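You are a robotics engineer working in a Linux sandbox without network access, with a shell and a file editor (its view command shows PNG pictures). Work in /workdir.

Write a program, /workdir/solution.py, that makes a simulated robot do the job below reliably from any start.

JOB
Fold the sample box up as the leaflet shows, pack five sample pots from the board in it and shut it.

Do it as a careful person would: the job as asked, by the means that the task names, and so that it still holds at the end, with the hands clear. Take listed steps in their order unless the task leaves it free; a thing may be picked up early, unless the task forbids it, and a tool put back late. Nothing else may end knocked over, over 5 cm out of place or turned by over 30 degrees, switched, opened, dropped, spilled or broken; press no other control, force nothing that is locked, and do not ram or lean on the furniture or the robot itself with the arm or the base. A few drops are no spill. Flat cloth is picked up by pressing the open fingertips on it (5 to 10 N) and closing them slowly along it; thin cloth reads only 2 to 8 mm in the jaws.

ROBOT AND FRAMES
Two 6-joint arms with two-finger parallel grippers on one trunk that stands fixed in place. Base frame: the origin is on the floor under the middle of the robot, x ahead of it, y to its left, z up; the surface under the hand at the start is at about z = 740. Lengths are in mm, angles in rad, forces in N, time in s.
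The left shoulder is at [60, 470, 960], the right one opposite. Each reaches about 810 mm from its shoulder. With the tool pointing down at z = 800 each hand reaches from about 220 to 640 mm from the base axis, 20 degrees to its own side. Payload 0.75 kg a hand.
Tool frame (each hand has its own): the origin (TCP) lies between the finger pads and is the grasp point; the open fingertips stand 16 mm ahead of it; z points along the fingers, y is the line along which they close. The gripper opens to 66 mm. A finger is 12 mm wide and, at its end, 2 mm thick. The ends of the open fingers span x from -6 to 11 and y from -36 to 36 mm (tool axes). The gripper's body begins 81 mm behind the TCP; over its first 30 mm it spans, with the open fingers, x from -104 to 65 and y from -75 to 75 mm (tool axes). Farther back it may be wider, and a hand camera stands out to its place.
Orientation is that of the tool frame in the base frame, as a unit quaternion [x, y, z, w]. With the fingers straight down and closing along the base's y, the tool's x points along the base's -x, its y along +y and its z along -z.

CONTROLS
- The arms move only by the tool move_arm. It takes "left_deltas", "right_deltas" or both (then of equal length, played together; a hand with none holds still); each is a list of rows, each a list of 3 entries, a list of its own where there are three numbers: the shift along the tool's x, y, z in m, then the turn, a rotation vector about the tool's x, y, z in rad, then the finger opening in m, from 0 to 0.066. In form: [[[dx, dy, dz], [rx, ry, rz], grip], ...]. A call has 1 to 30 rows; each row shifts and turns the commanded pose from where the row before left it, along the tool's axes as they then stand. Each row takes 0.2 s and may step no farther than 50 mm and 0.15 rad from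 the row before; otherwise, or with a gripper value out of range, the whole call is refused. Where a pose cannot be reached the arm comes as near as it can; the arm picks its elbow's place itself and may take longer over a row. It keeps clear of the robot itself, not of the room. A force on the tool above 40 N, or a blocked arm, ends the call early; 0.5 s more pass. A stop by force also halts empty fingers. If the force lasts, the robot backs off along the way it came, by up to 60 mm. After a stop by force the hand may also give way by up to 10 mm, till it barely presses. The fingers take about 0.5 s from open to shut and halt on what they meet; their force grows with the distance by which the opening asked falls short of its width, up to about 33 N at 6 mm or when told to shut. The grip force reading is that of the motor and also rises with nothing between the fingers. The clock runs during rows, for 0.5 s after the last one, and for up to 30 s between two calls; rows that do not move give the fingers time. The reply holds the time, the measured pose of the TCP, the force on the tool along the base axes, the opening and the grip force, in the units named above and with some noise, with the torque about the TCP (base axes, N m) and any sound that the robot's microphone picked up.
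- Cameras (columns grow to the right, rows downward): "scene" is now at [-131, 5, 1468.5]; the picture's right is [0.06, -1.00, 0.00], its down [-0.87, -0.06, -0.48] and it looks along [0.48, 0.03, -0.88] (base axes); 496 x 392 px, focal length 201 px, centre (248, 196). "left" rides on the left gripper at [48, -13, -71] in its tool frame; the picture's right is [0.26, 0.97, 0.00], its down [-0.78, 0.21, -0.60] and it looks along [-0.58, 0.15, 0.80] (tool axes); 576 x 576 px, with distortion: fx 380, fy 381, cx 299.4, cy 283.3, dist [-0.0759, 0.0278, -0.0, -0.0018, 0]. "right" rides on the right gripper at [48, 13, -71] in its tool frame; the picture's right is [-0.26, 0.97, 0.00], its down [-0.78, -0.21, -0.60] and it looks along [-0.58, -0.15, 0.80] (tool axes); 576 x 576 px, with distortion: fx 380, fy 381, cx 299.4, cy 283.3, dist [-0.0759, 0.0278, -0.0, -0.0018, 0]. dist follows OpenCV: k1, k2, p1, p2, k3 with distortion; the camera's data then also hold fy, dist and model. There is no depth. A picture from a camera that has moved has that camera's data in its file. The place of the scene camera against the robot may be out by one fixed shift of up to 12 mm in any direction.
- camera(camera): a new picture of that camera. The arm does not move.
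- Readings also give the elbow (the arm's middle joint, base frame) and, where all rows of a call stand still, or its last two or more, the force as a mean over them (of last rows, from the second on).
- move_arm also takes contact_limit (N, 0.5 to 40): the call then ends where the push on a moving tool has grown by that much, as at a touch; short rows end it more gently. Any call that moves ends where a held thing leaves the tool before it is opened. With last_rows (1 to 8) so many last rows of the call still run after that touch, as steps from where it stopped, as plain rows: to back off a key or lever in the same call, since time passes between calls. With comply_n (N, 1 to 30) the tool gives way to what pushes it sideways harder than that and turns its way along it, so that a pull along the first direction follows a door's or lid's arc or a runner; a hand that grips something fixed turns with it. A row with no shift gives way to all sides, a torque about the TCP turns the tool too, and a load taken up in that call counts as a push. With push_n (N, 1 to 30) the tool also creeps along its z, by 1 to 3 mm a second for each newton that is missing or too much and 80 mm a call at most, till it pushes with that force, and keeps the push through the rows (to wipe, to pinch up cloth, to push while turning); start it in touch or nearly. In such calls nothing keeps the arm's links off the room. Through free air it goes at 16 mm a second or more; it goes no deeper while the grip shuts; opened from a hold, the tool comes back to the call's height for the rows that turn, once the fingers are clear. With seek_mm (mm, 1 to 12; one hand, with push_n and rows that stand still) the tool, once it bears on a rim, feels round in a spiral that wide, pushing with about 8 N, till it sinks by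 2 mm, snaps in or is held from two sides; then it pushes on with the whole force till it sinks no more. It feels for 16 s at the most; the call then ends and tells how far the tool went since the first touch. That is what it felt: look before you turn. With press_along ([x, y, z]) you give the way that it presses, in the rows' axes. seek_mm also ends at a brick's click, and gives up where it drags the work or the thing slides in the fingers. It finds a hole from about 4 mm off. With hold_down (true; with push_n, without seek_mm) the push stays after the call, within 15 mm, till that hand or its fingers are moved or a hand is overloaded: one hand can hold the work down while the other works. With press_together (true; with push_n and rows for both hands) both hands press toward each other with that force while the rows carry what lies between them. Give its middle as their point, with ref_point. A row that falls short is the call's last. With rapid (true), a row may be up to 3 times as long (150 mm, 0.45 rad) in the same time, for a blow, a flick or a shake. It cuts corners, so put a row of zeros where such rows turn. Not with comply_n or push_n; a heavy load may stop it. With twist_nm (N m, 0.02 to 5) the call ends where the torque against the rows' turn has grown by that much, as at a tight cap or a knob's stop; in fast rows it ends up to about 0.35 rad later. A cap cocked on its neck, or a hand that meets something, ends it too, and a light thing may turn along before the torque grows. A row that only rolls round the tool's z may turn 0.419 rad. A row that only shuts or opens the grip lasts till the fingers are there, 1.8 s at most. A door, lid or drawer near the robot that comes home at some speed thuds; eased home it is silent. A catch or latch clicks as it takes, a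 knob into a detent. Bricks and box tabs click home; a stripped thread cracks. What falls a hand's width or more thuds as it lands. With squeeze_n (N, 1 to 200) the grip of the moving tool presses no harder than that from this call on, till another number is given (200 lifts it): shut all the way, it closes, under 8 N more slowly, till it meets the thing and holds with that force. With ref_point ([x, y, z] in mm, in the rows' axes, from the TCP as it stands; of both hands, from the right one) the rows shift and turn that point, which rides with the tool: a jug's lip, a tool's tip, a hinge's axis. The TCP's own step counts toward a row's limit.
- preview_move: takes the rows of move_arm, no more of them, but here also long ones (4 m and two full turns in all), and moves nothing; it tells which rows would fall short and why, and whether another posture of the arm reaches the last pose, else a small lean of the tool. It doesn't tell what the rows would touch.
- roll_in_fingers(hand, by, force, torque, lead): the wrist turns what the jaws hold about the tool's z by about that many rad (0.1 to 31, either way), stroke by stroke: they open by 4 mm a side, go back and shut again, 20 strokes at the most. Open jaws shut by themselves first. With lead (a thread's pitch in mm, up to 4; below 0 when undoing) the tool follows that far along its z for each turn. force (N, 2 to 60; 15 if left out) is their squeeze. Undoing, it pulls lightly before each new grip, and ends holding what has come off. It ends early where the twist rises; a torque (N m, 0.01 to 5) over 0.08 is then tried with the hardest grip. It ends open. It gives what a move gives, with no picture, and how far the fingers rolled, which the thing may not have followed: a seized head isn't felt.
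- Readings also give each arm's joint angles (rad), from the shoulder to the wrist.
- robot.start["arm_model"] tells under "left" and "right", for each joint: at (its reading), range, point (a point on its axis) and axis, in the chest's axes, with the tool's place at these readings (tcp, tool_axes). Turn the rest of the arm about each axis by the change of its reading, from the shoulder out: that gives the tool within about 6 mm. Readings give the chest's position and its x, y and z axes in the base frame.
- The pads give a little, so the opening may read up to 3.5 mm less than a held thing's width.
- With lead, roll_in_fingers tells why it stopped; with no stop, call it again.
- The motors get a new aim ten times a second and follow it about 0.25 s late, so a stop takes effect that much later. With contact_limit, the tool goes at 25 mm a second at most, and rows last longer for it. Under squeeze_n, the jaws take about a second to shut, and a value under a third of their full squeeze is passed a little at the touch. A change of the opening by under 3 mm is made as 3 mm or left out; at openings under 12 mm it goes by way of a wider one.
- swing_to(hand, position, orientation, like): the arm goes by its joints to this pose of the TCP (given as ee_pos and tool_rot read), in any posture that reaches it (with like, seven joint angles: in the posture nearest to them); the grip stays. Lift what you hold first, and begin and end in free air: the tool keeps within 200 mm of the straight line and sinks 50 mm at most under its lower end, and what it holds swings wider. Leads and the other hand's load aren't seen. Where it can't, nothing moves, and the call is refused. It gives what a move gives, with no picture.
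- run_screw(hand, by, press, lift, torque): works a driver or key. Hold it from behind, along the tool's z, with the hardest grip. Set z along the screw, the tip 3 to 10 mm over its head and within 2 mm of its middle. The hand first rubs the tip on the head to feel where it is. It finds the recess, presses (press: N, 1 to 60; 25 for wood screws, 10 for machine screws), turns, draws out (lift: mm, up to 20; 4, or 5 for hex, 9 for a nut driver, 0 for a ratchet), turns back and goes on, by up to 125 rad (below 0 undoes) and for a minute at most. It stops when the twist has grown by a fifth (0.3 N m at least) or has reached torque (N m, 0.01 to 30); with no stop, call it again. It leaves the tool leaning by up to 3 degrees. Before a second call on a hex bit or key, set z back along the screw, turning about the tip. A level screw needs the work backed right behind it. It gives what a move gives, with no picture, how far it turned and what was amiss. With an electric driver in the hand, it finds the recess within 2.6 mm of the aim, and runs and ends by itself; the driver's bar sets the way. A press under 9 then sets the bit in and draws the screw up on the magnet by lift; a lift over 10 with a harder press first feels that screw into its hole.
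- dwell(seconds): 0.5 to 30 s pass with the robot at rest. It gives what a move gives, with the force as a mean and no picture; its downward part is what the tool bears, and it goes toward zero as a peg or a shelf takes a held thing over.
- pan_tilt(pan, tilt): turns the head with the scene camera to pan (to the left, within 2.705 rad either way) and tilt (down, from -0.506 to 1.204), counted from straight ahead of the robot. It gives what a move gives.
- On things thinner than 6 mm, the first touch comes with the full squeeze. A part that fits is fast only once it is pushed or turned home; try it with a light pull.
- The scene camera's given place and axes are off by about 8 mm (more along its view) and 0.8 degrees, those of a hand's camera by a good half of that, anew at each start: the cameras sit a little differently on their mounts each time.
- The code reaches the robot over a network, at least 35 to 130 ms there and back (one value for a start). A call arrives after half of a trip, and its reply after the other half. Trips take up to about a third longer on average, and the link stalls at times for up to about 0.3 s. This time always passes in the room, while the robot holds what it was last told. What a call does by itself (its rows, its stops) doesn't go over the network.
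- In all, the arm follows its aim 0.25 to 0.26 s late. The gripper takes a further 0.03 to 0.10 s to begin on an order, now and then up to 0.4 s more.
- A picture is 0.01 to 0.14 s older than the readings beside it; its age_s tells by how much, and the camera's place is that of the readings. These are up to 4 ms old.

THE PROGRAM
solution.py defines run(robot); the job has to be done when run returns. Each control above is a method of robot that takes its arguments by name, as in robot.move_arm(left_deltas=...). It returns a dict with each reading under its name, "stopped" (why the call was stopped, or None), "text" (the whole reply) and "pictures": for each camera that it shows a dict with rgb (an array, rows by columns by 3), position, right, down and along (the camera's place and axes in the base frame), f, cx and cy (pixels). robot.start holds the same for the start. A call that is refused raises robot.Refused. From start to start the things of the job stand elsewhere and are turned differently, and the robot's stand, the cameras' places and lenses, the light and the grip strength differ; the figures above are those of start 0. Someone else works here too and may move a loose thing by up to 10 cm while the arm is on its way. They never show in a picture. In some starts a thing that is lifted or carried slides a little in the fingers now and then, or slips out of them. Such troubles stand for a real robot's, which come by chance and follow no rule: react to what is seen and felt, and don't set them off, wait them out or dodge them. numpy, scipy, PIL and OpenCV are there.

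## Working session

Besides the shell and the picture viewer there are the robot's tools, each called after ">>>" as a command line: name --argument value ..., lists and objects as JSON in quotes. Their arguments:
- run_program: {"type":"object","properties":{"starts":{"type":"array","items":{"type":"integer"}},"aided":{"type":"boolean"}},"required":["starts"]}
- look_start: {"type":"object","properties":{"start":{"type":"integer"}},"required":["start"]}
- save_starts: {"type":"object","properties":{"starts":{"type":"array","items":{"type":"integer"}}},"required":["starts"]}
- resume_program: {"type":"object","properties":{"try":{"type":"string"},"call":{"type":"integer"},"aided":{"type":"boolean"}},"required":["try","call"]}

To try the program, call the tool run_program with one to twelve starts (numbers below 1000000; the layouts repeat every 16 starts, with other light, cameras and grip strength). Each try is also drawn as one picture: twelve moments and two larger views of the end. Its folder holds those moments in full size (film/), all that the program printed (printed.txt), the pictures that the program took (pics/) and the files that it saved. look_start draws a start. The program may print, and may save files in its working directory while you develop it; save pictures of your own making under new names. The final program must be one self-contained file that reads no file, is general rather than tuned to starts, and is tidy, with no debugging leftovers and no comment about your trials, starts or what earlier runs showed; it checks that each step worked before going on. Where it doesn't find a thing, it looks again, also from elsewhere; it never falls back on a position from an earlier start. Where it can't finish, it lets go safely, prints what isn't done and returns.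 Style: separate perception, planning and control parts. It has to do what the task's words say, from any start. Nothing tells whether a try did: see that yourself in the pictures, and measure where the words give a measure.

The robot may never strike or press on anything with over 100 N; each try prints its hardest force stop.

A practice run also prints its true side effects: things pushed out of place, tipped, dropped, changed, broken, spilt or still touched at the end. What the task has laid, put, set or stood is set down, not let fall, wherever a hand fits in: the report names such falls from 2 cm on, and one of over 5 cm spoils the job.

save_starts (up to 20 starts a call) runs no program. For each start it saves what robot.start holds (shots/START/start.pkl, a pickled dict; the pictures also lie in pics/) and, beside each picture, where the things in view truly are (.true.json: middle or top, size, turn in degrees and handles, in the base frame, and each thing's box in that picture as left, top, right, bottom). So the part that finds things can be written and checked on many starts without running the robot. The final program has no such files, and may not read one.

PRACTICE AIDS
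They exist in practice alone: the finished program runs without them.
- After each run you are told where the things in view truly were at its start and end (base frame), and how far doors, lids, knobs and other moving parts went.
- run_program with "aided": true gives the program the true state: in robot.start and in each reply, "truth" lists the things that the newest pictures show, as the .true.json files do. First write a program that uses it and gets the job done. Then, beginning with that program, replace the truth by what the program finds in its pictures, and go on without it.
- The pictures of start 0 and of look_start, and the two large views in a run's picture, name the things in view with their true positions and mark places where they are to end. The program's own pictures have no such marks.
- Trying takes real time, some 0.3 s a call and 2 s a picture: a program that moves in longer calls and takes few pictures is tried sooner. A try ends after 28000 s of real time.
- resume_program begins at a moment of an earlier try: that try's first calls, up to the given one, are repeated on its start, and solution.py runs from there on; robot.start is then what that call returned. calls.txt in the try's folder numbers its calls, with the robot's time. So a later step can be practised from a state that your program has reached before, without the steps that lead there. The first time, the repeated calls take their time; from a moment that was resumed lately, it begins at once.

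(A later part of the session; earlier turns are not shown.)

```bash
cd /workdir; cat src/c_plan.py | head -520
```

```text
# ======================================================================================================================
# Planning: room for the arms
# ======================================================================================================================

WRIST_REACH, BODY_MARGIN, HAND_MARGIN, FINGER_MARGIN, AMPLE = 597.0, 8.0, 14.0, 2.0, 20.0


@dataclass
class World:
    """All that is known of the table: places of box, board and leaflet, feet of loose pots, spots of packed ones."""
    box: Box
    board: np.ndarray
    leaflet: np.ndarray
    pots: list
    packed: list = field(default_factory=list)

    def fixtures(self):
        leaflet = [] if self.leaflet is None else leaflet_solids(self.leaflet)
        return [PLINTH, board_solid(self.board), *leaflet, *map(pot_solid, self.pots)]

    def contents(self):
        return [pot_solid(self.box.frame.out([x, y, CARD])) for x, y in self.packed]

    def bent(self, angles):
        return replace(self, box=self.box.bent(angles))

    def at(self, place):
        return replace(self, box=self.box.at(place))


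def joint_room(hand, joints):
    """For each posture, how far it is from the ends of the arm's range, in mm at the hand."""
    ends = np.minimum(joints - JOINT_RANGE[:, 0], JOINT_RANGE[:, 1] - joints).min(-1)
    upper = np.linalg.norm(UPPER_ARM)
    bend = joints[..., 2] - np.arctan2(UPPER_ARM[0], UPPER_ARM[2])
    stretch = np.sqrt(upper ** 2 + FOREARM ** 2 + 2 * upper * FOREARM * np.cos(bend))
    return np.minimum(200 * (ends - 0.09), WRIST_REACH - stretch)


def ball_room(balls, world, touching=()):
    """For each posture, the mm that hand and forearm have to spare. The fingers may touch the panels named."""
    clear = np.where(ON_FINGER, np.inf, balls[..., 2] - TABLE_Z - CARD)
    for solid in world.fixtures() + world.contents():
        clear = np.minimum(clear, solid.distance(balls))
    for name, solid in world.box.raised_solids().items():
        clear = np.minimum(clear, np.where(ON_FINGER & (name in touching), np.inf, solid.distance(balls)))
    clear = clear - BALL_RADII
    return np.where(ON_FINGER, 3 * (clear - FINGER_MARGIN), clear - BODY_MARGIN).min(-1)


def room_between(balls, others):
    """For each posture of one arm, the mm to spare from all the postures of the other."""
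    gaps = cdist(balls.reshape(-1, 3), others.reshape(-1, 3)) - np.tile(BALL_RADII, others[..., 0, 0].size)
    return (gaps.min(-1).reshape(balls.shape[:-1]) - BALL_RADII).min(-1) - HAND_MARGIN


def park_joints(hand):
    waist = 40.0 if hand == 'left' else 0.0
    return solve_arm(hand, SHOULDER[hand] + vectors(200 * cosd(waist), 200 * sind(waist), 80), hand_rot(waist + 90))


def plan_travel(hand, start, goal, gap, world, others):
    """Joint angles along a free way between two postures, lifting the arm as far as needed."""
    def spare(joints):
        balls = Arm(hand, joints).balls(gap)
        return np.minimum(ball_room(balls, world), room_between(balls, others))

    def lifted(joints, by):
        return joints - by * np.eye(6)[1]

    needed, park = min(6.0, spare(np.array([start, goal])).min() - 1), park_joints(hand)
    lifts = sorted(itertools.product((0, 0.12, 0.25, 0.4, 0.6), repeat=2), key=sum)
    routes = [[lifted(start, a), lifted(goal, b)] for a, b in lifts]
    routes += [[lifted(start, a), np.r_[start[0], park[1:3], start[3:]], np.r_[goal[0], park[1:3], goal[3:]], lifted(goal, b)]
               for a, b in lifts]
    for route in routes:
        if spare(polyline([start, *route, goal], 0.06)).min() >= needed:
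            return polyline([start, *route, goal], 0.17)[1:]
    raise Trouble(f'there is no free way for the {hand} arm')


def leaning(hand, points, lean, roll):
    """Fingers down, the wrist leaning toward the arm's shoulder."""
    x, y, _ = np.moveaxis(SHOULDER[hand] - points, -1, 0)
    return hand_rot(np.degrees(np.arctan2(y, x)), lean) @ turn(2, roll)


def plan_view(hand, seat, points, distance, world, others, near, taken=()):
    """A posture in which the hand's camera sees most of these points, from another side than in the views already taken."""
    target = points.mean(0)
    lean, roll, factor = grid(np.arange(-30, 46, 7.5), np.arange(-180, 180, 15.0), [0.8, 1.0, 1.25]).T
    rots = leaning(hand, target, lean, roll)
    along = rots @ seat.rot[:, 2]
    tcps = target - along * (distance * factor)[:, None] - rots @ seat.origin
    joints = solve_arm(hand, tcps, rots)
    rays = unit((points - tcps[:, None]) @ rots - seat.origin)
    fingers = hand_balls(FULL_GAP)[BALL_SIDES != 0] - seat.origin
    hidden = ((fingers ** 2).sum(-1) - (rays @ fingers.T) ** 2 < (HAND_BALLS[BALL_SIDES != 0, 3] + 3) ** 2).any(-1)
    seen = ~hidden & (np.abs(rays @ seat.rot[:, :2]).max(-1) < 0.7 * rays @ seat.rot[:, 2])
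    merit = (80 * seen.mean(-1) - 60 * np.hypot(along[:, 0], along[:, 1]) ** 2 - 50 * np.abs(factor - 1)
             - 4 * np.abs(joints - near).max(-1))
    for view in taken:
        merit += 25 * np.minimum(np.linalg.norm(rots[:, :, 0] - view.carrier().rot[:, 0], axis=-1), 1.4)
    reachable = np.flatnonzero(joint_room(hand, joints) > 5)
    balls = Arm(hand, joints[reachable]).balls(FULL_GAP)
    free = reachable[(ball_room(balls, world) > 12) & (room_between(balls, others) > 10)
                     & (balls[..., 2].min(-1) > TABLE_Z + 70)]
    return joints[free[np.argmax(merit[free])]] if len(free) else None


# ======================================================================================================================
# Planning: the strokes of each step, in the frame of the box
# ======================================================================================================================

@dataclass(eq=False)
class Way:
    """One way to do a step: named strokes, the panels that the fingers touch, and the panel angles passed through."""
    strokes: dict
    touching: tuple = ()
    stages: tuple = ({},)
    held_on: tuple = ()
    cost: float = 0.0
    frame: Frame = field(default_factory=lambda: Frame.flat(0, 0, 0))

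    def __post_init__(self):
        self.outline = sum((s[np.unique(np.linspace(0, len(s) - 1, 4).astype(int))] for s in self.strokes.values()),
                           next(iter(self.strokes.values()))[0]).placed(self.frame)


@dataclass
class Plan:
    """A way, the hand that takes it, and the pose in which the other hand holds the box down."""
    way: Way
    hand: str
    merit: float
    hold: Stroke = None


def on_flap(radius, angle, inward=0.0):
    """In the frame of a crease, a point of its flap."""
    return vectors(-radius * cosd(angle) + inward * sind(angle), 0, CARD / 2 + radius * sind(angle) + inward * cosd(angle))


def seating(flip, lean, beyond=6.0):
    """One finger comes down beyond a flap's edge, and the hand tilts till the other one stands behind the crease."""
    outer = vectors(4 - FULL_GAP + 1, 0, 0)
    return {'descend': Stroke.of_tip(outer + np.r_[vectors(-beyond, 0, [75, 45, 22, 12, 7]), ramp([-beyond, 0, 7], 7 * Z, 4)],
                                     hand_rot(0, -5, lean, flip), FULL_GAP, -flip),
            'seat': Stroke.of_tip(outer, hand_rot(0, SEAT_TILTS, lean, flip), FULL_GAP, -flip, force=-14 * Z)}


def pumping(length, starts, flip, lean):
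    """The outer finger takes the flap by its edge, and the hand rocks on the inner one to lift it.

    The flap keeps a part of each lift, so that the next one, from the next of these angles, takes it higher."""
    anchor, push, strokes = vectors(4, 0, CARD), -20 * Z, {}
    for number, start in enumerate(starts):
        to_edge = on_flap(length, start + np.r_[np.linspace(0, 2.1, 8), 2.8, 4, ramp(4, PUMP, 4)], -CARD / 2) - anchor
        slopes = np.degrees(np.arctan2(to_edge[:, 2], -to_edge[:, 0]))
        tilts = slopes - slopes[0] + LEVEL_TILT + start / 20
        gaps = np.linalg.norm(to_edge, axis=1) * cosd(slopes - tilts)
        closing = np.r_[FULL_GAP, ramp(FULL_GAP, gaps[0], 5), [gaps[0]] * 3]
        rots, opening = hand_rot(0, tilts, lean, flip), np.minimum(gaps[-1] + 3 + 5 * np.arange(9), FULL_GAP)
        strokes[f'pinch {number}'] = Stroke.of_tip(anchor, rots[0], closing, flip,
                                                   np.where(closing > gaps[0], closing, gaps[0] - OVERCLOSE), push)
        strokes[f'rock {number}'] = Stroke.of_tip(anchor, rots[1:], gaps[1:], flip, gaps[1:] - OVERCLOSE, push)
        ease = Stroke.of_tip(anchor, hand_rot(0, np.linspace(tilts[-1], 2, 9), lean, flip), opening, flip)
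        strokes[f'ease {number}'] = (strokes[f'rock {number}'][[-1, -1]] + ease).pushing(LIGHT_PUSH)
    return strokes


def forking(length, flip, lean):
    """From the end of the prising, the fingers go round the lifted flap and shut on it."""
    tilt, gap, lifted, radius = -30.0, 34.0, 19.0, length - 16
    upward, across = vectors(sind(tilt), 0, cosd(tilt)), vectors(cosd(tilt), 0, -sind(tilt))
    beside = on_flap(length, lifted, -CARD / 2) - 3 * across
    under = beside - upward * (beside[2] - 3) / upward[2]
    share = np.linspace(0, 1, 9)[1:]
    fork = Stroke.of_tip(np.linspace(vectors(4 - FULL_GAP, 0, 9), under, 9)[1:], hand_rot(0, 4 + (tilt - 4) * share, lean, flip),
                         FULL_GAP + (gap - FULL_GAP) * share ** 2, -flip)
    gaps = np.maximum(gap * (1 - 1.2 * share), 0)
    shut = Stroke.of_tip(np.linspace(under + across * gap / 2, on_flap(radius, 90 + tilt), 9)[1:],
                         hand_rot(0, tilt, lean, flip), gaps)
    return {'fork': fork, 'shut': shut + shut[[-1, -1]]}, radius


def swinging(radius, start, end, flip, lean, gap=0.0):
    angles = ramp(start, end, 6)
    return Stroke.of_tip(on_flap(radius, angles), hand_rot(0, angles - 90, lean, flip), gap)


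def creasing(start, behind, points, overclose, flip, lean):
    """With a standing flap between the fingers, one goes down behind it and the other presses it over by these points."""
    anchor, push = vectors(behind, 0, CARD), -18 * Z
    over = Stroke.of_tip(anchor + 10 * Z, hand_rot(0, 3, lean, flip), FULL_GAP, flip)
    to_flap = np.r_[vectors([-64], 0, [3]), points - anchor]
    gaps = np.linalg.norm(to_flap, axis=1)
    crease = Stroke.of_tip(anchor, hand_rot(0, np.degrees(np.arctan2(to_flap[:, 2], -to_flap[:, 0])), lean, flip), gaps, flip,
                           gaps - overclose, push)
    part = Stroke.of_tip(np.linspace(start, anchor + 10 * Z, 7)[1:], hand_rot(0, np.linspace(-15, 3, 7)[1:], lean, flip),
                         np.minimum(np.linspace(0, 80, 7)[1:], FULL_GAP), flip)
    return {'part': part, 'anchor': over.shifted(-10 * Z), 'crease': crease,
            'leave': replace(crease, grip=gaps + 4)[np.r_[-1, len(gaps) - 1:0:-2]].pushing(LIGHT_PUSH) + over + over.onward(70 * Z, 20)}


LEVEL_TILT, SEAT_TILTS = -np.degrees(np.arcsin(CARD / FULL_GAP)), np.arange(-5, 1.1, 0.5)
PUMP, OVERCLOSE, SWING, EAR_PEAK, LIGHT_PUSH = 43.0, 11.0, 128.0, 147.0, -10 * Z
FLAP_PEAKS = {'left side': 158.0, 'right side': 158.0, 'wall top': 95.0, 'left lid wing': 172.0,
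              'right lid wing': 172.0, 'lid flap': 172.0}
HEM_PATH = np.r_[vectors([-40, -33, -26, -19, -13, -8, -8, -8], 0, 3.5),
                 polyline(vectors([-7.7, -6.3, -1.3, 4.6, 9.2], 0, [4, 8.5, 13.7, 14.8, 14]), 1.5)]
LEANS = (0, -12, 12, -24, 24)


@functools.cache
def flap_ways(name):
    """Ways to fold a flap while its parent lies flat."""
    panel, peak, ways = PANELS[name], FLAP_PEAKS[name], []
    flap = ('wall top', 'inner wall') if name == 'wall top' else (name,)
    length = sum(PANELS[part].length for part in flap)
    if name == 'wall top':
        pumps, swing, crease = (0, 10, 18), 90, (18, HEM_PATH, 7)
    else:
        angles = ramp(70, peak, 8)
        points = np.r_[vectors([-14], 0, [17]), on_flap(np.linspace(24, 30, len(angles)), angles, -CARD / 2)]
        pumps, swing, crease = (0, 17), SWING, (46, points, 0)
    for along, flip, lean in itertools.product((0, -22, 22), (1, -1), LEANS):
        fork, radius = forking(length, flip, lean)
        strokes = {**seating(flip, lean), **pumping(length, pumps, flip, lean), **fork,
                   'fold': swinging(radius, 60, swing, flip, lean), 'return': swinging(radius, swing, 76, flip, lean),
                   **creasing(on_flap(radius, 76), *crease, flip, lean)}
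        ways.append(Way(strokes, flap, ({name: 60}, {name: swing}), (), abs(along) / 8 + abs(lean) / 3,
                        panel.frame @ Frame.flat(0, along, 0)))
    return tuple(ways)


@functools.cache
def ear_ways(name):
    """One finger stands inside the ear, and the other comes round it from outside and takes the ear along.

    The first sweep keeps the finger flat on the ear, so that it cannot push the side wall over and jam the ear."""
    ear, side = PANELS[name], PANELS[PANELS[name].parent]
    outward, onward = -side.frame.rot[:, 0], -ear.frame.rot[:, 0]
    corner, push = vectors(side.crease[0], ear.crease[1], CARD), -16 * Z

    def beside_ear(radius, angle, clear):
        radius, angle, clear = (np.reshape(value, (-1, 1)) for value in (radius, angle, clear))
        return (corner + radius * (cosd(angle) * onward - sind(angle) * outward)
                + clear * (sind(angle) * onward + cosd(angle) * outward))

    def sweeping(radius, start, end, least, flip):
        angles = np.r_[[start] * 3, ramp(start, end, 7)]
        anchor = beside_ear(radius, end, -CARD / 2)[0]
        outer = beside_ear(np.maximum(radius * cosd(end - angles), least), angles, np.r_[28, 20, 13, np.linspace(7, 0, len(angles) - 3)])
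        x, y, _ = (anchor - outer).T
        gaps = np.minimum(np.hypot(x, y), FULL_GAP)
        return Stroke.of_tip(anchor, hand_rot(np.degrees(np.arctan2(y, x)), np.interp(gaps, [5, 40], [0, 4]), 0, flip), gaps, flip)

    ways = []
    for flip in (1, -1):
        sweeps = [sweeping(*sweep, flip) for sweep in EAR_SWEEPS]
        strokes = {'descend': sweeps[0][[0] * 3].shifted(vectors(0, 0, [75, 45, 15]))}
        for number, (sweep, onward_sweep) in enumerate(zip(sweeps, sweeps[1:] + [None])):
            back = sweep[[-1, -1, -2, -3, -4, -5, -6, -8, -10, 1, 0, 0]].pushing(LIGHT_PUSH)
            if onward_sweep:
                above = Stroke.of_tip(np.linspace(sweep.tip[0], onward_sweep.tip[0], 5) + 10 * Z, Slerp([0, 4], Rotation.from_matrix(
                    [sweep.rot[0], onward_sweep.rot[0]]))(range(5)).as_matrix(), FULL_GAP, flip)
            else:
                above = back.onward(70 * Z, 18).pushing(0)
            strokes.update({f'anchor {number}': sweep[0], f'return {number}': back + above,
                            f'sweep {number}': (sweep + replace(sweep[[-1] * 2], grip=np.zeros(2))).pushing(push)})
        ways.append(Way(strokes, (name, ear.parent), tuple({name: angle} for angle in (0, 60, EAR_PEAK))))
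    return tuple(ways)


EAR_SWEEPS = ((47, 0, 56, 26), (40, 26, 110, 30), (50, 58, EAR_PEAK, 30))
FRONT = ('front wall', 'wall top', 'inner wall', 'left front ear', 'right front ear')
SIDES = ('left side', 'right side')
ROLLED = dict.fromkeys(FRONT + SIDES, 90.0)
RIDGE, DOUBLE_WALL = 55.4, 9.7


def rolling(flip, lean):
    """The outer finger stands the front wall up, the inner one takes the inner wall down, and both squeeze it home."""
    angles = np.r_[14, 22, ramp(22, 90, 6)]
    tilts = np.interp(angles, [20, 60], [2, 20])
    ridge = on_flap(RIDGE, angles, -CARD / 2)
    outer = ridge - np.interp(angles, [14, 90], [8, 14])[:, None] * vectors(sind(tilts), 0, cosd(tilts))
    stand = Stroke.of_tip(outer, hand_rot(0, tilts, lean, flip), FULL_GAP, -flip, force=np.outer(angles / 90, 5 * X))
    tilts = ramp(20, -30, 6)
    rear = Stroke.of_tip(vectors(-CARD / 2 - 14 * sind(np.maximum(tilts, 0)), 0, np.linspace(43, 45, len(tilts))),
                         hand_rot(0, tilts, lean, flip), FULL_GAP, -flip, force=3 * X)
    gaps, tilts, heights = polyline([(FULL_GAP, -30, 45), (33, -30, 45), (30, -3, 44), (26, 3, 32), (19, 4, 22), (11, 4, 17)], 4).T
    roll = Stroke.of_tip(vectors(-CARD / 2, 0, heights), hand_rot(0, tilts, lean, flip), gaps, -flip,
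                         force=np.outer(np.interp(tilts, [-25, -5], [1, 0]), 3 * X + 6 * Z) - 6 * Z)
    squeeze = Stroke.of_tip(vectors(-CARD / 2, 0, 16), hand_rot(0, 4, lean, flip), DOUBLE_WALL, -flip, np.zeros(5))
    opened = squeeze[[-1] * 3].opened(34)
    return {'stand': stand, 'rear': rear, 'roll': roll, 'squeeze': squeeze, 'leave': opened + opened.onward(70 * Z, 20)}


@functools.cache
def front_ways():
    """Ways to lift the front wall by the ridge that the folded inner wall makes, and to roll it over the ears."""
    ways = []
    for along, flip, lean in itertools.product((0, -15, 15), (1, -1), LEANS[:3]):
        strokes = {**seating(flip, lean, 14), **pumping(RIDGE, (0, 17), flip, lean), **rolling(flip, lean)}
        ways.append(Way(strokes, FRONT, ({}, {'front wall': 35}, ROLLED), tuple(HOLD_SPOTS), abs(along) / 8 + abs(lean) / 3,
                        PANELS['front wall'].frame @ Frame.flat(0, along, 0)))
    return tuple(ways)


@functools.cache
def wall_ways(name, angle=80.0):
    """Ways to take hold of a side wall that stands at about this angle, and to leave it upright."""
    ways = []
    for along, flip, lean in itertools.product((0, -30, 30), (1, -1), (0, -20, 20)):
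        descend = Stroke.of_tip(on_flap(30, angle) + vectors(0, 0, [60, 35, 15, 0]), hand_rot(0, angle - 90, lean, flip), 40)
        upright = swinging(30, angle, 90 if angle == 90 else 97, flip, lean)
        opened = upright[[-1] * 3].opened(34)
        strokes = {'descend': descend, 'hold': descend[[-1] * 4].opened(0),
                   'leave': upright + upright[[-1] * 3] + opened + opened.onward(60 * Z, 20)}
        ways.append(Way(strokes, (name,), cost=abs(along) / 8 + abs(lean) / 3, frame=PANELS[name].frame @ Frame.flat(0, along, 0)))
    return tuple(ways)


def grip_ways(box):
    """Ways to take the box by a wall that stands, or to drag the flat blank with a fingertip."""
    angle = 90.0 if box.angles['front wall'] > 50 else 80.0
    ways = [way for name in SIDES if box.angles[name] > 50 for way in wall_ways(name, angle)]
    for heading, y in itertools.product(range(0, 360, 45), (30, 60)) if not ways else ():
        descend = Stroke.of_tip(vectors(0, y, CARD + np.array([70, 40, 20, 10])), hand_rot(heading))
        ways.append(Way({'descend': descend, 'hold': descend[-1].shifted(-10 * Z), 'leave': descend[::-1]}))
    return ways


HOLD_SPOTS = {'back wall': grid([-80, 0, 80], [105]), 'lid': grid([-80, 0, 80], [150, 195, 240]),
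              'left lid wing': grid([-116], [175, 220]), 'right lid wing': grid([116], [175, 220])}


def plan_hold(hand, world, way, others):
    """The best pose in which a hand can press the box on the table while the other hand takes its way."""
    spots = np.concatenate([HOLD_SPOTS[name] for name in way.held_on])
    spot, lean, roll = grid(np.arange(len(spots)), [0, 15, 30, 42], [0, 45, 90, 135, 180, -135, -90, -45]).T
    points = world.box.frame.out(vectors(*spots[spot.astype(int)].T, CARD))
    poses = Stroke.of_tip(points, leaning(hand, points, lean, roll))
    joints = solve_arm(hand, poses.tcp, poses.rot)
    spare, cost = joint_room(hand, joints), lean / 8 + np.linalg.norm(spots, axis=1)[spot.astype(int)] / 40 + np.abs(joints[:, 5])
    for stage in (*way.stages, None):
        left = np.flatnonzero(spare >= 0)
        if not len(left):
            return None, -np.inf
        balls = Arm(hand, joints[left]).balls(0.0)
        spare[left] = np.minimum(spare[left], room_between(balls, others) if stage is None else ball_room(balls, world.bent(stage)))
    best = np.argmax(np.where(spare >= 0, np.minimum(spare, AMPLE) - cost, -np.inf))
    return (poses[int(best)], spare[best]) if spare[best] >= 0 else (None, -np.inf)


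def rim_room(world, stages):
    """The mm that the box has to spare from the other things while it passes through these stages."""
    rim = np.concatenate([world.box.bent(stage).rim(25) for stage in stages])
    rim = rim[rim[:, 2] > TABLE_Z + 2 * CARD]
    return min(solid.distance(rim).min() for solid in world.fixtures()) - BODY_MARGIN if len(rim) else np.inf


def choose(ways, world, enough=np.inf, hands=HANDS):
    """The best plan that these ways offer where the box now is, or the first with enough room; None if there is none."""
    ranked, box_room = [], rim_room(world, ways[0].stages)
    for way, hand in itertools.product(ways, hands) if box_room >= 0 else ():
        path = way.outline.placed(world.box.frame)
        joints = solve_arm(hand, path.tcp, path.rot)
        spare = min(joint_room(hand, joints).min(), box_room, AMPLE, *-3 * TABLE.distance(path.tip[path.tip[:, 2] < TABLE_Z + 5]))
        if spare >= 0 and np.abs(np.diff(joints, axis=0)).max() < np.pi:
            ranked.append((spare - way.cost, spare, way, hand, joints))
    best = None
    for merit, spare, way, hand, joints in sorted(ranked, key=lambda entry: -entry[0]):
        if best and (best.merit >= merit or best.merit + best.way.cost >= enough):
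            break
        balls, hold = Arm(hand, joints).balls(way.outline.gap), None
        spare = min(spare, *(ball_room(balls, world.bent(stage), way.touching).min() for stage in way.stages))
        if way.held_on and spare >= 0:
            hold, hold_room = plan_hold(OTHER[hand], world, way, balls)
            spare = min(spare, hold_room)
        if spare >= 0 and (not best or spare - way.cost > best.merit):
            best = Plan(way, hand, spare - way.cost, hold)
    return best


# ======================================================================================================================
# Planning: where the box has to stand for a step, and how it gets there
# ======================================================================================================================

MAP_CORNER, MAP_CELL, MAP_SIZE = np.array([-150.0, -700.0]), 5.0, np.array([250, 350])
YAW_TO_MM, PASSING_ROOM, GOOD_ROOM, HOLDER_REACH = 3.0, 14.0, 8.0, 700.0
REACH_RADII, REACH_YAWS = np.arange(100, 900, 20.0), np.arange(-180, 181, 7.5)


def thinned(points, spacing):
    """One low and one high point, at most, of each square of this size."""
    return points[np.unique(np.c_[np.round(points[:, :2] / spacing), points[:, 2] > 20], axis=0, return_index=True)[1]]


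class Floor:
    """Where on the table the box has room in its present shape, and the shortest ways to there."""

    def __init__(self, world, may_turn):
        cells = MAP_CORNER + MAP_CELL * grid(*map(np.arange, MAP_SIZE))
        layers = [np.min([solid.distance(vectors(*cells.T, TABLE_Z + height)) for solid in world.fixtures()], axis=0)
                  for height in (2, 40)]
        self.map = np.reshape(layers, (2, *MAP_SIZE))
        self.rim = thinned(world.box.frame.into(world.box.rim(20)), 14)
        here, self.step = world.box.place, 15.0 if may_turn else 6.0
        axes = [now + self.step * np.arange(min(0, np.ceil((low - now) / self.step)), max(0, (high - now) // self.step) + 1)
                for now, (low, high) in zip(here, [(280, 660), (-150, 600)])]
        axes.append(here[2] + np.arange(0, 360 if may_turn else 1, self.step / YAW_TO_MM))
        self.places = grid(*axes)
        self.start = int(np.argmin(np.linalg.norm(self.places - here, axis=1)))
        self.room, overhang = self.survey(self.rim, self.places)
        self.lengths, self.before = dijkstra(self.link(list(map(len, axes)), overhang), directed=False, indices=self.start,
                                             return_predecessors=True)

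    def work_room(self, box, way, places):
        """For each place, a guess at the room that the raised panels and the hand leave in a step."""
        rim = box.frame.into(np.concatenate([box.bent(stage).rim(25) for stage in way.stages]))
        wrists = way.outline.tcp - 90 * way.outline.rot[..., 2]
        return np.minimum(self.survey(thinned(rim[rim[:, 2] > 20], 20), places)[0] - BODY_MARGIN,
                          self.survey(thinned(wrists, 30), places)[0] - 35)

    def survey(self, rim, places):
        """For each place, the mm between points of the box and the other things, and how far they overhang the table."""
        rooms, overhangs = [], []
        for some in np.array_split(places, len(places) // 4000 + 1):
            points = rim[:, :2] @ np.swapaxes(turn(2, some[:, 2])[:, :2, :2], 1, 2) + some[:, None, :2]
            cells = np.clip(np.round((points - MAP_CORNER) / MAP_CELL).astype(int), 0, MAP_SIZE - 1)
            rooms.append(self.map[(rim[:, 2] > 20).astype(int), cells[..., 0], cells[..., 1]].min(-1, initial=99))
            overhangs.append((np.abs(points - TABLE.frame.origin[:2]) - TABLE.half[:2]).max((1, 2), initial=0))
        return np.concatenate(rooms), np.concatenate(overhangs)

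    def link(self, shape, overhang):
        toll = 1 + np.maximum(PASSING_ROOM - self.room, 0) / 2 + np.maximum(30 - self.room, 0) / 30 + overhang / 100
        free, nodes = self.room >= min(self.room[self.start] - 2, 1), np.arange(len(toll)).reshape(shape)
        pairs = [(nodes[1:], nodes[:-1], 1), (nodes[:, 1:], nodes[:, :-1], 1), (nodes[1:, 1:], nodes[:-1, :-1], 1.4),
                 (nodes[1:, :-1], nodes[:-1, 1:], 1.4), (nodes, np.roll(nodes, 1, axis=2), 1)]
        one, other, length = (np.concatenate([np.broadcast_to(pair[i], pair[0].shape).ravel() for pair in pairs]) for i in range(3))
        kept = free[one] & free[other]
        return coo_matrix(((self.step * length * (toll[one] + toll[other]) / 2)[kept], (one[kept], other[kept])), (len(toll),) * 2)

    def path_to(self, node):
        """Places from where the box is to one of the places, in as few straight legs as leave it the room."""
        nodes = [node]
        while nodes[0] != self.start:
            nodes.insert(0, self.before[nodes[0]])
        corners, scale = self.places[nodes], np.array([1, 1, YAW_TO_MM])
        corners[:, 2] = np.unwrap(corners[:, 2], period=360)
        path, first = [corners[:1]], 0
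        while first < len(nodes) - 1:
            for last in range(len(nodes) - 1, first, -1):
                leg = ramp(corners[first] * scale, corners[last] * scale, 12) / scale
                if self.survey(self.rim, leg)[0].min() >= min(self.room[nodes[first:last + 1]].min(), PASSING_ROOM) - 1:
                    break
            path.append(leg)
            first = last
        return np.concatenate(path)


@functools.cache
def reach_table(ways):
    """The room that an arm has in the best of these ways, by distance and yaw of the box as seen from its shoulder."""
    places = grid(SHOULDER['left'][0] + REACH_RADII, SHOULDER['left'][1:2], REACH_YAWS)
    rots, origins = turn(2, places[:, 2:]), vectors(places[:, :1], places[:, 1:2], TABLE_Z)
    best = np.full(len(places), -40.0)
    for way in sorted(ways, key=lambda way: way.cost):
        marks, chosen = np.c_[way.outline.tcp, 200 * way.outline.rot.reshape(-1, 9)], [0]
        for _ in range(6):
            chosen.append(np.argmax(cdist(marks, marks[chosen]).min(-1)))
        poses, open_ = way.outline[sorted(chosen)], best < AMPLE - way.cost
        joints = solve_arm('left', rotate(rots[open_], poses.tcp) + origins[open_], rots[open_] @ poses.rot)
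        spare = np.where(np.ptp(joints[..., 3:], axis=1).max(-1) < 3.6, joint_room('left', joints).min(-1), -40)
        best[open_] = np.maximum(best[open_], np.minimum(spare, 2 * AMPLE) - way.cost)
    return best.reshape(len(REACH_RADII), -1)


def reach_at(ways, places):
    """A quick guess at the merit of the best plan for each of many places of the box."""
    best = np.full(len(places), -np.inf)
    for hand in HANDS:
        x, y = (places[:, :2] - SHOULDER[hand][:2]).T
        at = [(np.hypot(x, y) - REACH_RADII[0]) / np.diff(REACH_RADII)[0],
              (wrap(places[:, 2] - np.degrees(np.arctan2(y, x))) - REACH_YAWS[0]) / np.diff(REACH_YAWS)[0]]
        merit = map_coordinates(reach_table(ways), at, order=1, mode='nearest')
        if ways[0].held_on:
            spots = np.concatenate([HOLD_SPOTS[name] for name in ways[0].held_on])
            spots = spots @ np.swapaxes(turn(2, places[:, 2])[:, :2, :2], 1, 2) + places[:, None, :2]
            merit = np.minimum(merit, HOLDER_REACH - np.linalg.norm(spots - SHOULDER[OTHER[hand]][:2], axis=-1).min(-1))
        best = np.maximum(best, merit)
    return best


def plan_station(world, agenda, tries=60):
    """A path to the place from which most of the coming steps can be done. The agenda lists groups of steps in order."""
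    def worth(merits):
        total, onward, merits = 0.0, True, iter(merits)
        for group in agenda:
            group = np.array([next(merits) for _ in group])
            total = total + onward * (np.clip(group / GOOD_ROOM, 0, 1) * (1 + np.clip(group, 0, AMPLE) / 100)).sum(0)
            onward = onward & (group >= GOOD_ROOM).all(0)
        return total

    floor, steps = Floor(world, bool(world.box.raised_solids())), sum(agenda, [])
    nodes = np.flatnonzero(np.isfinite(floor.lengths))
    places, tolls = floor.places[nodes], floor.lengths[nodes] / 1500 + np.maximum(1 - floor.room[nodes] / PASSING_ROOM, 0)
    guesses, stages = [], itertools.accumulate((step.result for step in steps), Box.bent, initial=world.box)
    for step, box in zip(steps, stages):
        guesses.append(np.minimum(reach_at(step.ways, places), floor.work_room(box, step.ways[0], places)))
    guesses = np.array(guesses)
    hopes, best, best_worth = np.where(worth(guesses) > 0, worth(guesses) - tolls, -np.inf), None, -np.inf
    for attempt in range(tries):
        at = np.argmax(hopes)
        if hopes[at] <= best_worth + attempt / tries:
```

```bash
cd /workdir; sed -n 520,600p src/c_plan.py; cat src/d_control.py
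```

```text
        if hopes[at] <= best_worth + attempt / tries:
            break
        merits, there = np.full(len(steps), -1.0), world.at(places[at])
        for number, step in enumerate(steps):
            hoped = np.r_[merits[:number], guesses[number:, at]]
            if worth(hoped) > worth(np.r_[merits[:number], -1, hoped[number + 1:]]):
                plan = choose(step.ways, there, AMPLE - 5)
                merits[number] = max(plan.merit, 0.5) if plan else -1
            there = there.bent(step.result)
        if worth(merits) > 0 and worth(merits) - tolls[at] > best_worth:
            best, best_worth = nodes[at], worth(merits) - tolls[at]
        apart = np.hypot(np.linalg.norm(places[:, :2] - places[at, :2], axis=1), YAW_TO_MM * wrap(places[:, 2] - places[at, 2]))
        hopes -= (hopes[at] - worth(merits) + tolls[at]) * np.exp(-(apart / 70) ** 2)
        hopes[apart < 25] = -np.inf
    return None if best is None else floor.path_to(best)


def plan_slide(world, path):
    """The hold with which the box can be moved farthest along a path, and the part of the path that it allows."""
    best = (1, np.inf, None)
    for way, hand in itertools.product(grip_ways(world.box), HANDS):
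        held = way.strokes['hold'][-1].placed(way.frame)
        rots = turn(2, path[:, 2])
        joints = solve_arm(hand, rotate(rots, held.tcp) + vectors(*path[:, :2].T, TABLE_Z), rots @ held.rot)
        spare = np.where(np.abs(np.diff(joints, axis=0, prepend=joints[:1])).max(-1) < 0.6, joint_room(hand, joints), -1)
        if spare[:2].min() >= 0:
            spare = np.minimum(spare, ball_room(Arm(hand, joints).balls(34.0), world.at((5000, 0, 0))))
        count = int(np.argmax(np.r_[spare, -1] < 0))
        merit = min(*spare[:count], AMPLE, AMPLE) - way.cost
        if (count, merit) > best[:2] and all(choose([way], world.at(path[i]), hands=[hand]) for i in (0, count - 1)):
            best = (count, merit, Plan(way, hand, merit))
    return best[2], path[:best[0]]


@dataclass
class Step:
    """A step of the folding: its name and kind, its panel, and the angles at which it leaves the panels."""
    name: str
    kind: str
    panel: str
    result: dict

    @property
    def ways(self):
        return {'flap': flap_ways, 'ear': ear_ways, 'wall': wall_ways, 'front': lambda panel: front_ways()}[self.kind](self.panel)


def flap_step(name, angle):
    return Step(name, 'flap', name, {name: angle})


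FOLDING = [[flap_step(name, 86.0) for name in SIDES],
           [Step(name, 'ear', name, {name: 85.0, PANELS[name].parent: 77.0}) for name in PANELS if 'ear' in name],
           [Step('wall top', 'flap', 'wall top', {'wall top': 48.0, 'inner wall': 42.0})],
           [Step(f'{name} upright', 'wall', name, {name: 85.0}) for name in SIDES],
           [Step('front wall', 'front', 'front wall', ROLLED)],
           [flap_step(name, 98.0) for name in ('left lid wing', 'right lid wing', 'lid flap')]]


# ======================================================================================================================
# Control
# ======================================================================================================================

SAG = np.array([0.0, 2.1, 2.0, 6.0, 3.0, 0.0]) / 1000
FRICTION = np.array([0.3, 5.6, 4.5, 2.3, 3.3, 2.5]) / 1000
FRICTION_PER_LOAD = np.array([0.0, 1.0, 1.0, 5.0, 3.0, 0.0]) / 1000
ROW_SHIFT, ROW_TURN, ROW_JOINT, ROWS_PER_CALL, MOST_PAUSES = 42.0, 0.14, 0.17, 30, 8


@dataclass
class Servo:
    """What is known of one arm: the joint angles ordered and aimed at, and the way that each joint last went."""
    ordered: np.ndarray
    aim: np.ndarray
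    grip: float
    drift: np.ndarray = field(default_factory=lambda: np.zeros(6))
    in_step: bool = False


class Rig:
    """Moves the soft arms to true poses, allowing for their calibration, sag, friction and load."""

    def __init__(self, robot):
        self.robot, self.reading = robot, robot.start
        self.calibration = first_calibrations(robot.start)
        self.servo = {hand: Servo(self.read_joints(hand), self.read_joints(hand), self.gap(hand)) for hand in HANDS}

    def read_joints(self, hand):
        return read_joints(self.reading, hand)

    def joints(self, hand):
        return self.read_joints(hand) + self.calibration[hand].joints

    def gap(self, hand):
        return read_gap(self.reading, hand)

    def balls(self, hand):
        return Arm(hand, self.joints(hand)).balls(self.gap(hand))[None]

    def force(self, hand):
        return np.array(self.reading[hand + '_ft_force'], float)

    def torque(self, hand):
        return np.array(self.reading[hand + '_torque'], float)

    def pose(self, hand, side=0):
        """Where the hand truly is, as a stroke of one pose."""
        arm, gap = Arm(hand, self.joints(hand)), self.gap(hand)
        tip = arm.tcp + self.calibration[hand].shift + arm.rot @ fingertip(arm.rot, side, gap)
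        return Stroke.of_tip(tip, arm.rot, gap, side, self.servo[hand].grip)

    def locate(self, hand, stroke):
        """Where the point of the hand truly is that the stroke's last pose has as its tip."""
        now = self.pose(hand)
        return now.tcp[0] + now.rot[0] @ stroke.rot[-1].T @ (stroke.tip[-1] - stroke.tcp[-1])

    def follow(self, hand, stroke, **options):
        """Plays a stroke; tells whether it ran to its end."""
        calibration = self.calibration[hand]
        joints = solve_arm(hand, stroke.tcp - calibration.shift, stroke.rot)
        if joint_room(hand, joints).min() < -15:
            raise Trouble(f'a pose is beyond the reach of the {hand} arm')
        load = Arm(hand, joints).torques(stroke.tip - calibration.shift, stroke.force)
        return self.follow_joints(hand, joints, stroke.grip, load, **options)

    def follow_joints(self, hand, joints, grips, load=0.0, carrying=False, **options):
        """Unless a thing is being carried, it is no reason to stop that the fingers lose touch."""
        servo, other = self.servo[hand], self.servo[OTHER[hand]]
        orders, grips = self.orders_for(hand, joints, load), np.broadcast_to(grips, len(joints))
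        done, pauses = 0, 0
        while done < len(orders):
            rows, served, kept = [], [], other.ordered
            for number in range(done, len(orders)):
                more = self.rows_between(hand, servo.ordered, orders[number], grips[number])
                if len(rows) + len(more) > ROWS_PER_CALL and rows:
                    break
                rows, served = rows + more, served + [number] * len(more)
                servo.ordered, servo.grip = orders[number], float(grips[number])
            done = served[-1] + 1
            if not self.call('move_arm', **{hand + '_deltas': rows}, **options):
                row, pauses = re.search(r'row (\d+).*left the tool', self.reading['stopped']), pauses + 1
                if carrying or not row or pauses > MOST_PAUSES:
                    return False
                self.restore(OTHER[hand], kept)
                done = min(served[int(row[1]) - 1] + 1, len(orders) - 1)
        return True

    def orders_for(self, hand, joints, load):
        servo, aims = self.servo[hand], joints - self.calibration[hand].joints
        weights = Arm(hand, joints).weight_torques()
        orders = aims + load / JOINT_STIFFNESS - SAG * weights
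        for aim, order, weight in zip(aims, orders, weights):
            servo.drift, servo.aim = np.clip(servo.drift + (aim - servo.aim) / 0.004, -1, 1), aim
            order += servo.drift * (FRICTION + FRICTION_PER_LOAD * np.abs(weight))
        return np.clip(orders, JOINT_RANGE[:, 0] + 0.002, JOINT_RANGE[:, 1] - 0.002)

    def restore(self, hand, order):
        """Gives a hand back the order that a stop has taken from it."""
        servo = self.servo[hand]
        rows, servo.ordered = self.rows_between(hand, servo.ordered, order, servo.grip), order
        self.call('move_arm', **{hand + '_deltas': rows})

    @staticmethod
    def rows_between(hand, start, end, grip):
        for count in itertools.count(max(1, int(np.ceil(np.abs(end - start).max() / ROW_JOINT)))):
            arm = Arm(hand, np.linspace(start, end, count + 1))
            back = np.swapaxes(arm.rot[:-1], 1, 2)
            shifts, turns = rotate(back, np.diff(arm.tcp, axis=0)), to_rotvec(back @ arm.rot[1:])
            if np.linalg.norm(shifts, axis=1).max() <= ROW_SHIFT and np.linalg.norm(turns, axis=1).max() <= ROW_TURN:
                return [[list(shift / 1000), list(by), float(grip) / 1000] for shift, by in zip(shifts, turns)]

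    def call(self, control, **arguments):
        try:
            self.reading = getattr(self.robot, control)(**arguments)
        except self.robot.Refused as refusal:
            for hand in HANDS:
                self.lose_step(hand)
            raise Trouble(f'{control} was refused: {refusal}') from None
        if self.reading['stopped']:
            for hand in HANDS:
                self.lose_step(hand)
        return not self.reading['stopped']

    def lose_step(self, hand):
        """The robot's own aim for this hand is no longer known exactly."""
        servo = self.servo[hand]
        servo.ordered, servo.in_step = self.read_joints(hand), False

    def regain_step(self, hand):
        """In free air, sets the robot's aim to the one on record, which rows can only change by steps."""
        servo = self.servo[hand]
        if not servo.in_step:
            arm = Arm(hand, servo.ordered)
            servo.in_step = self.call('swing_to', hand=hand, position=arm.tcp.tolist(),
                                      orientation=Rotation.from_matrix(arm.rot).as_quat().tolist())

    def move(self, hand, stroke, **options):
        if not self.follow(hand, stroke, **options):
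            raise Trouble(f'the {hand} hand was stopped: {self.reading["stopped"]}')

    def wait(self, seconds):
        self.call('dwell', seconds=seconds)

    def press(self, hand, pose, newtons):
        """Lowers a fingertip from just above onto the level surface that the pose names, and presses on it."""
        calibration = self.calibration[hand]
        self.move(hand, pose[[0] * 3].shifted(vectors(0, 0, [6, 3, 0])) + pose.pushing(-newtons / 2 * Z)
                  + pose[[0, 0]].pushing(-newtons * Z))
        found = self.locate(hand, pose)[2] - pose.tip[0, 2]
        if abs(found) > 8 or self.force(hand)[2] < newtons / 4:
            raise Trouble(f'the {hand} hand did not come to press where it should')
        calibration.shift = calibration.shift - Z * found
        self.servo[hand].aim = self.read_joints(hand)

    def picture(self, camera):
        self.wait(0.5)
        reply = self.robot.camera(camera=camera)
        return View(camera, reply['pictures'][camera], self.reading, self.calibration)
```

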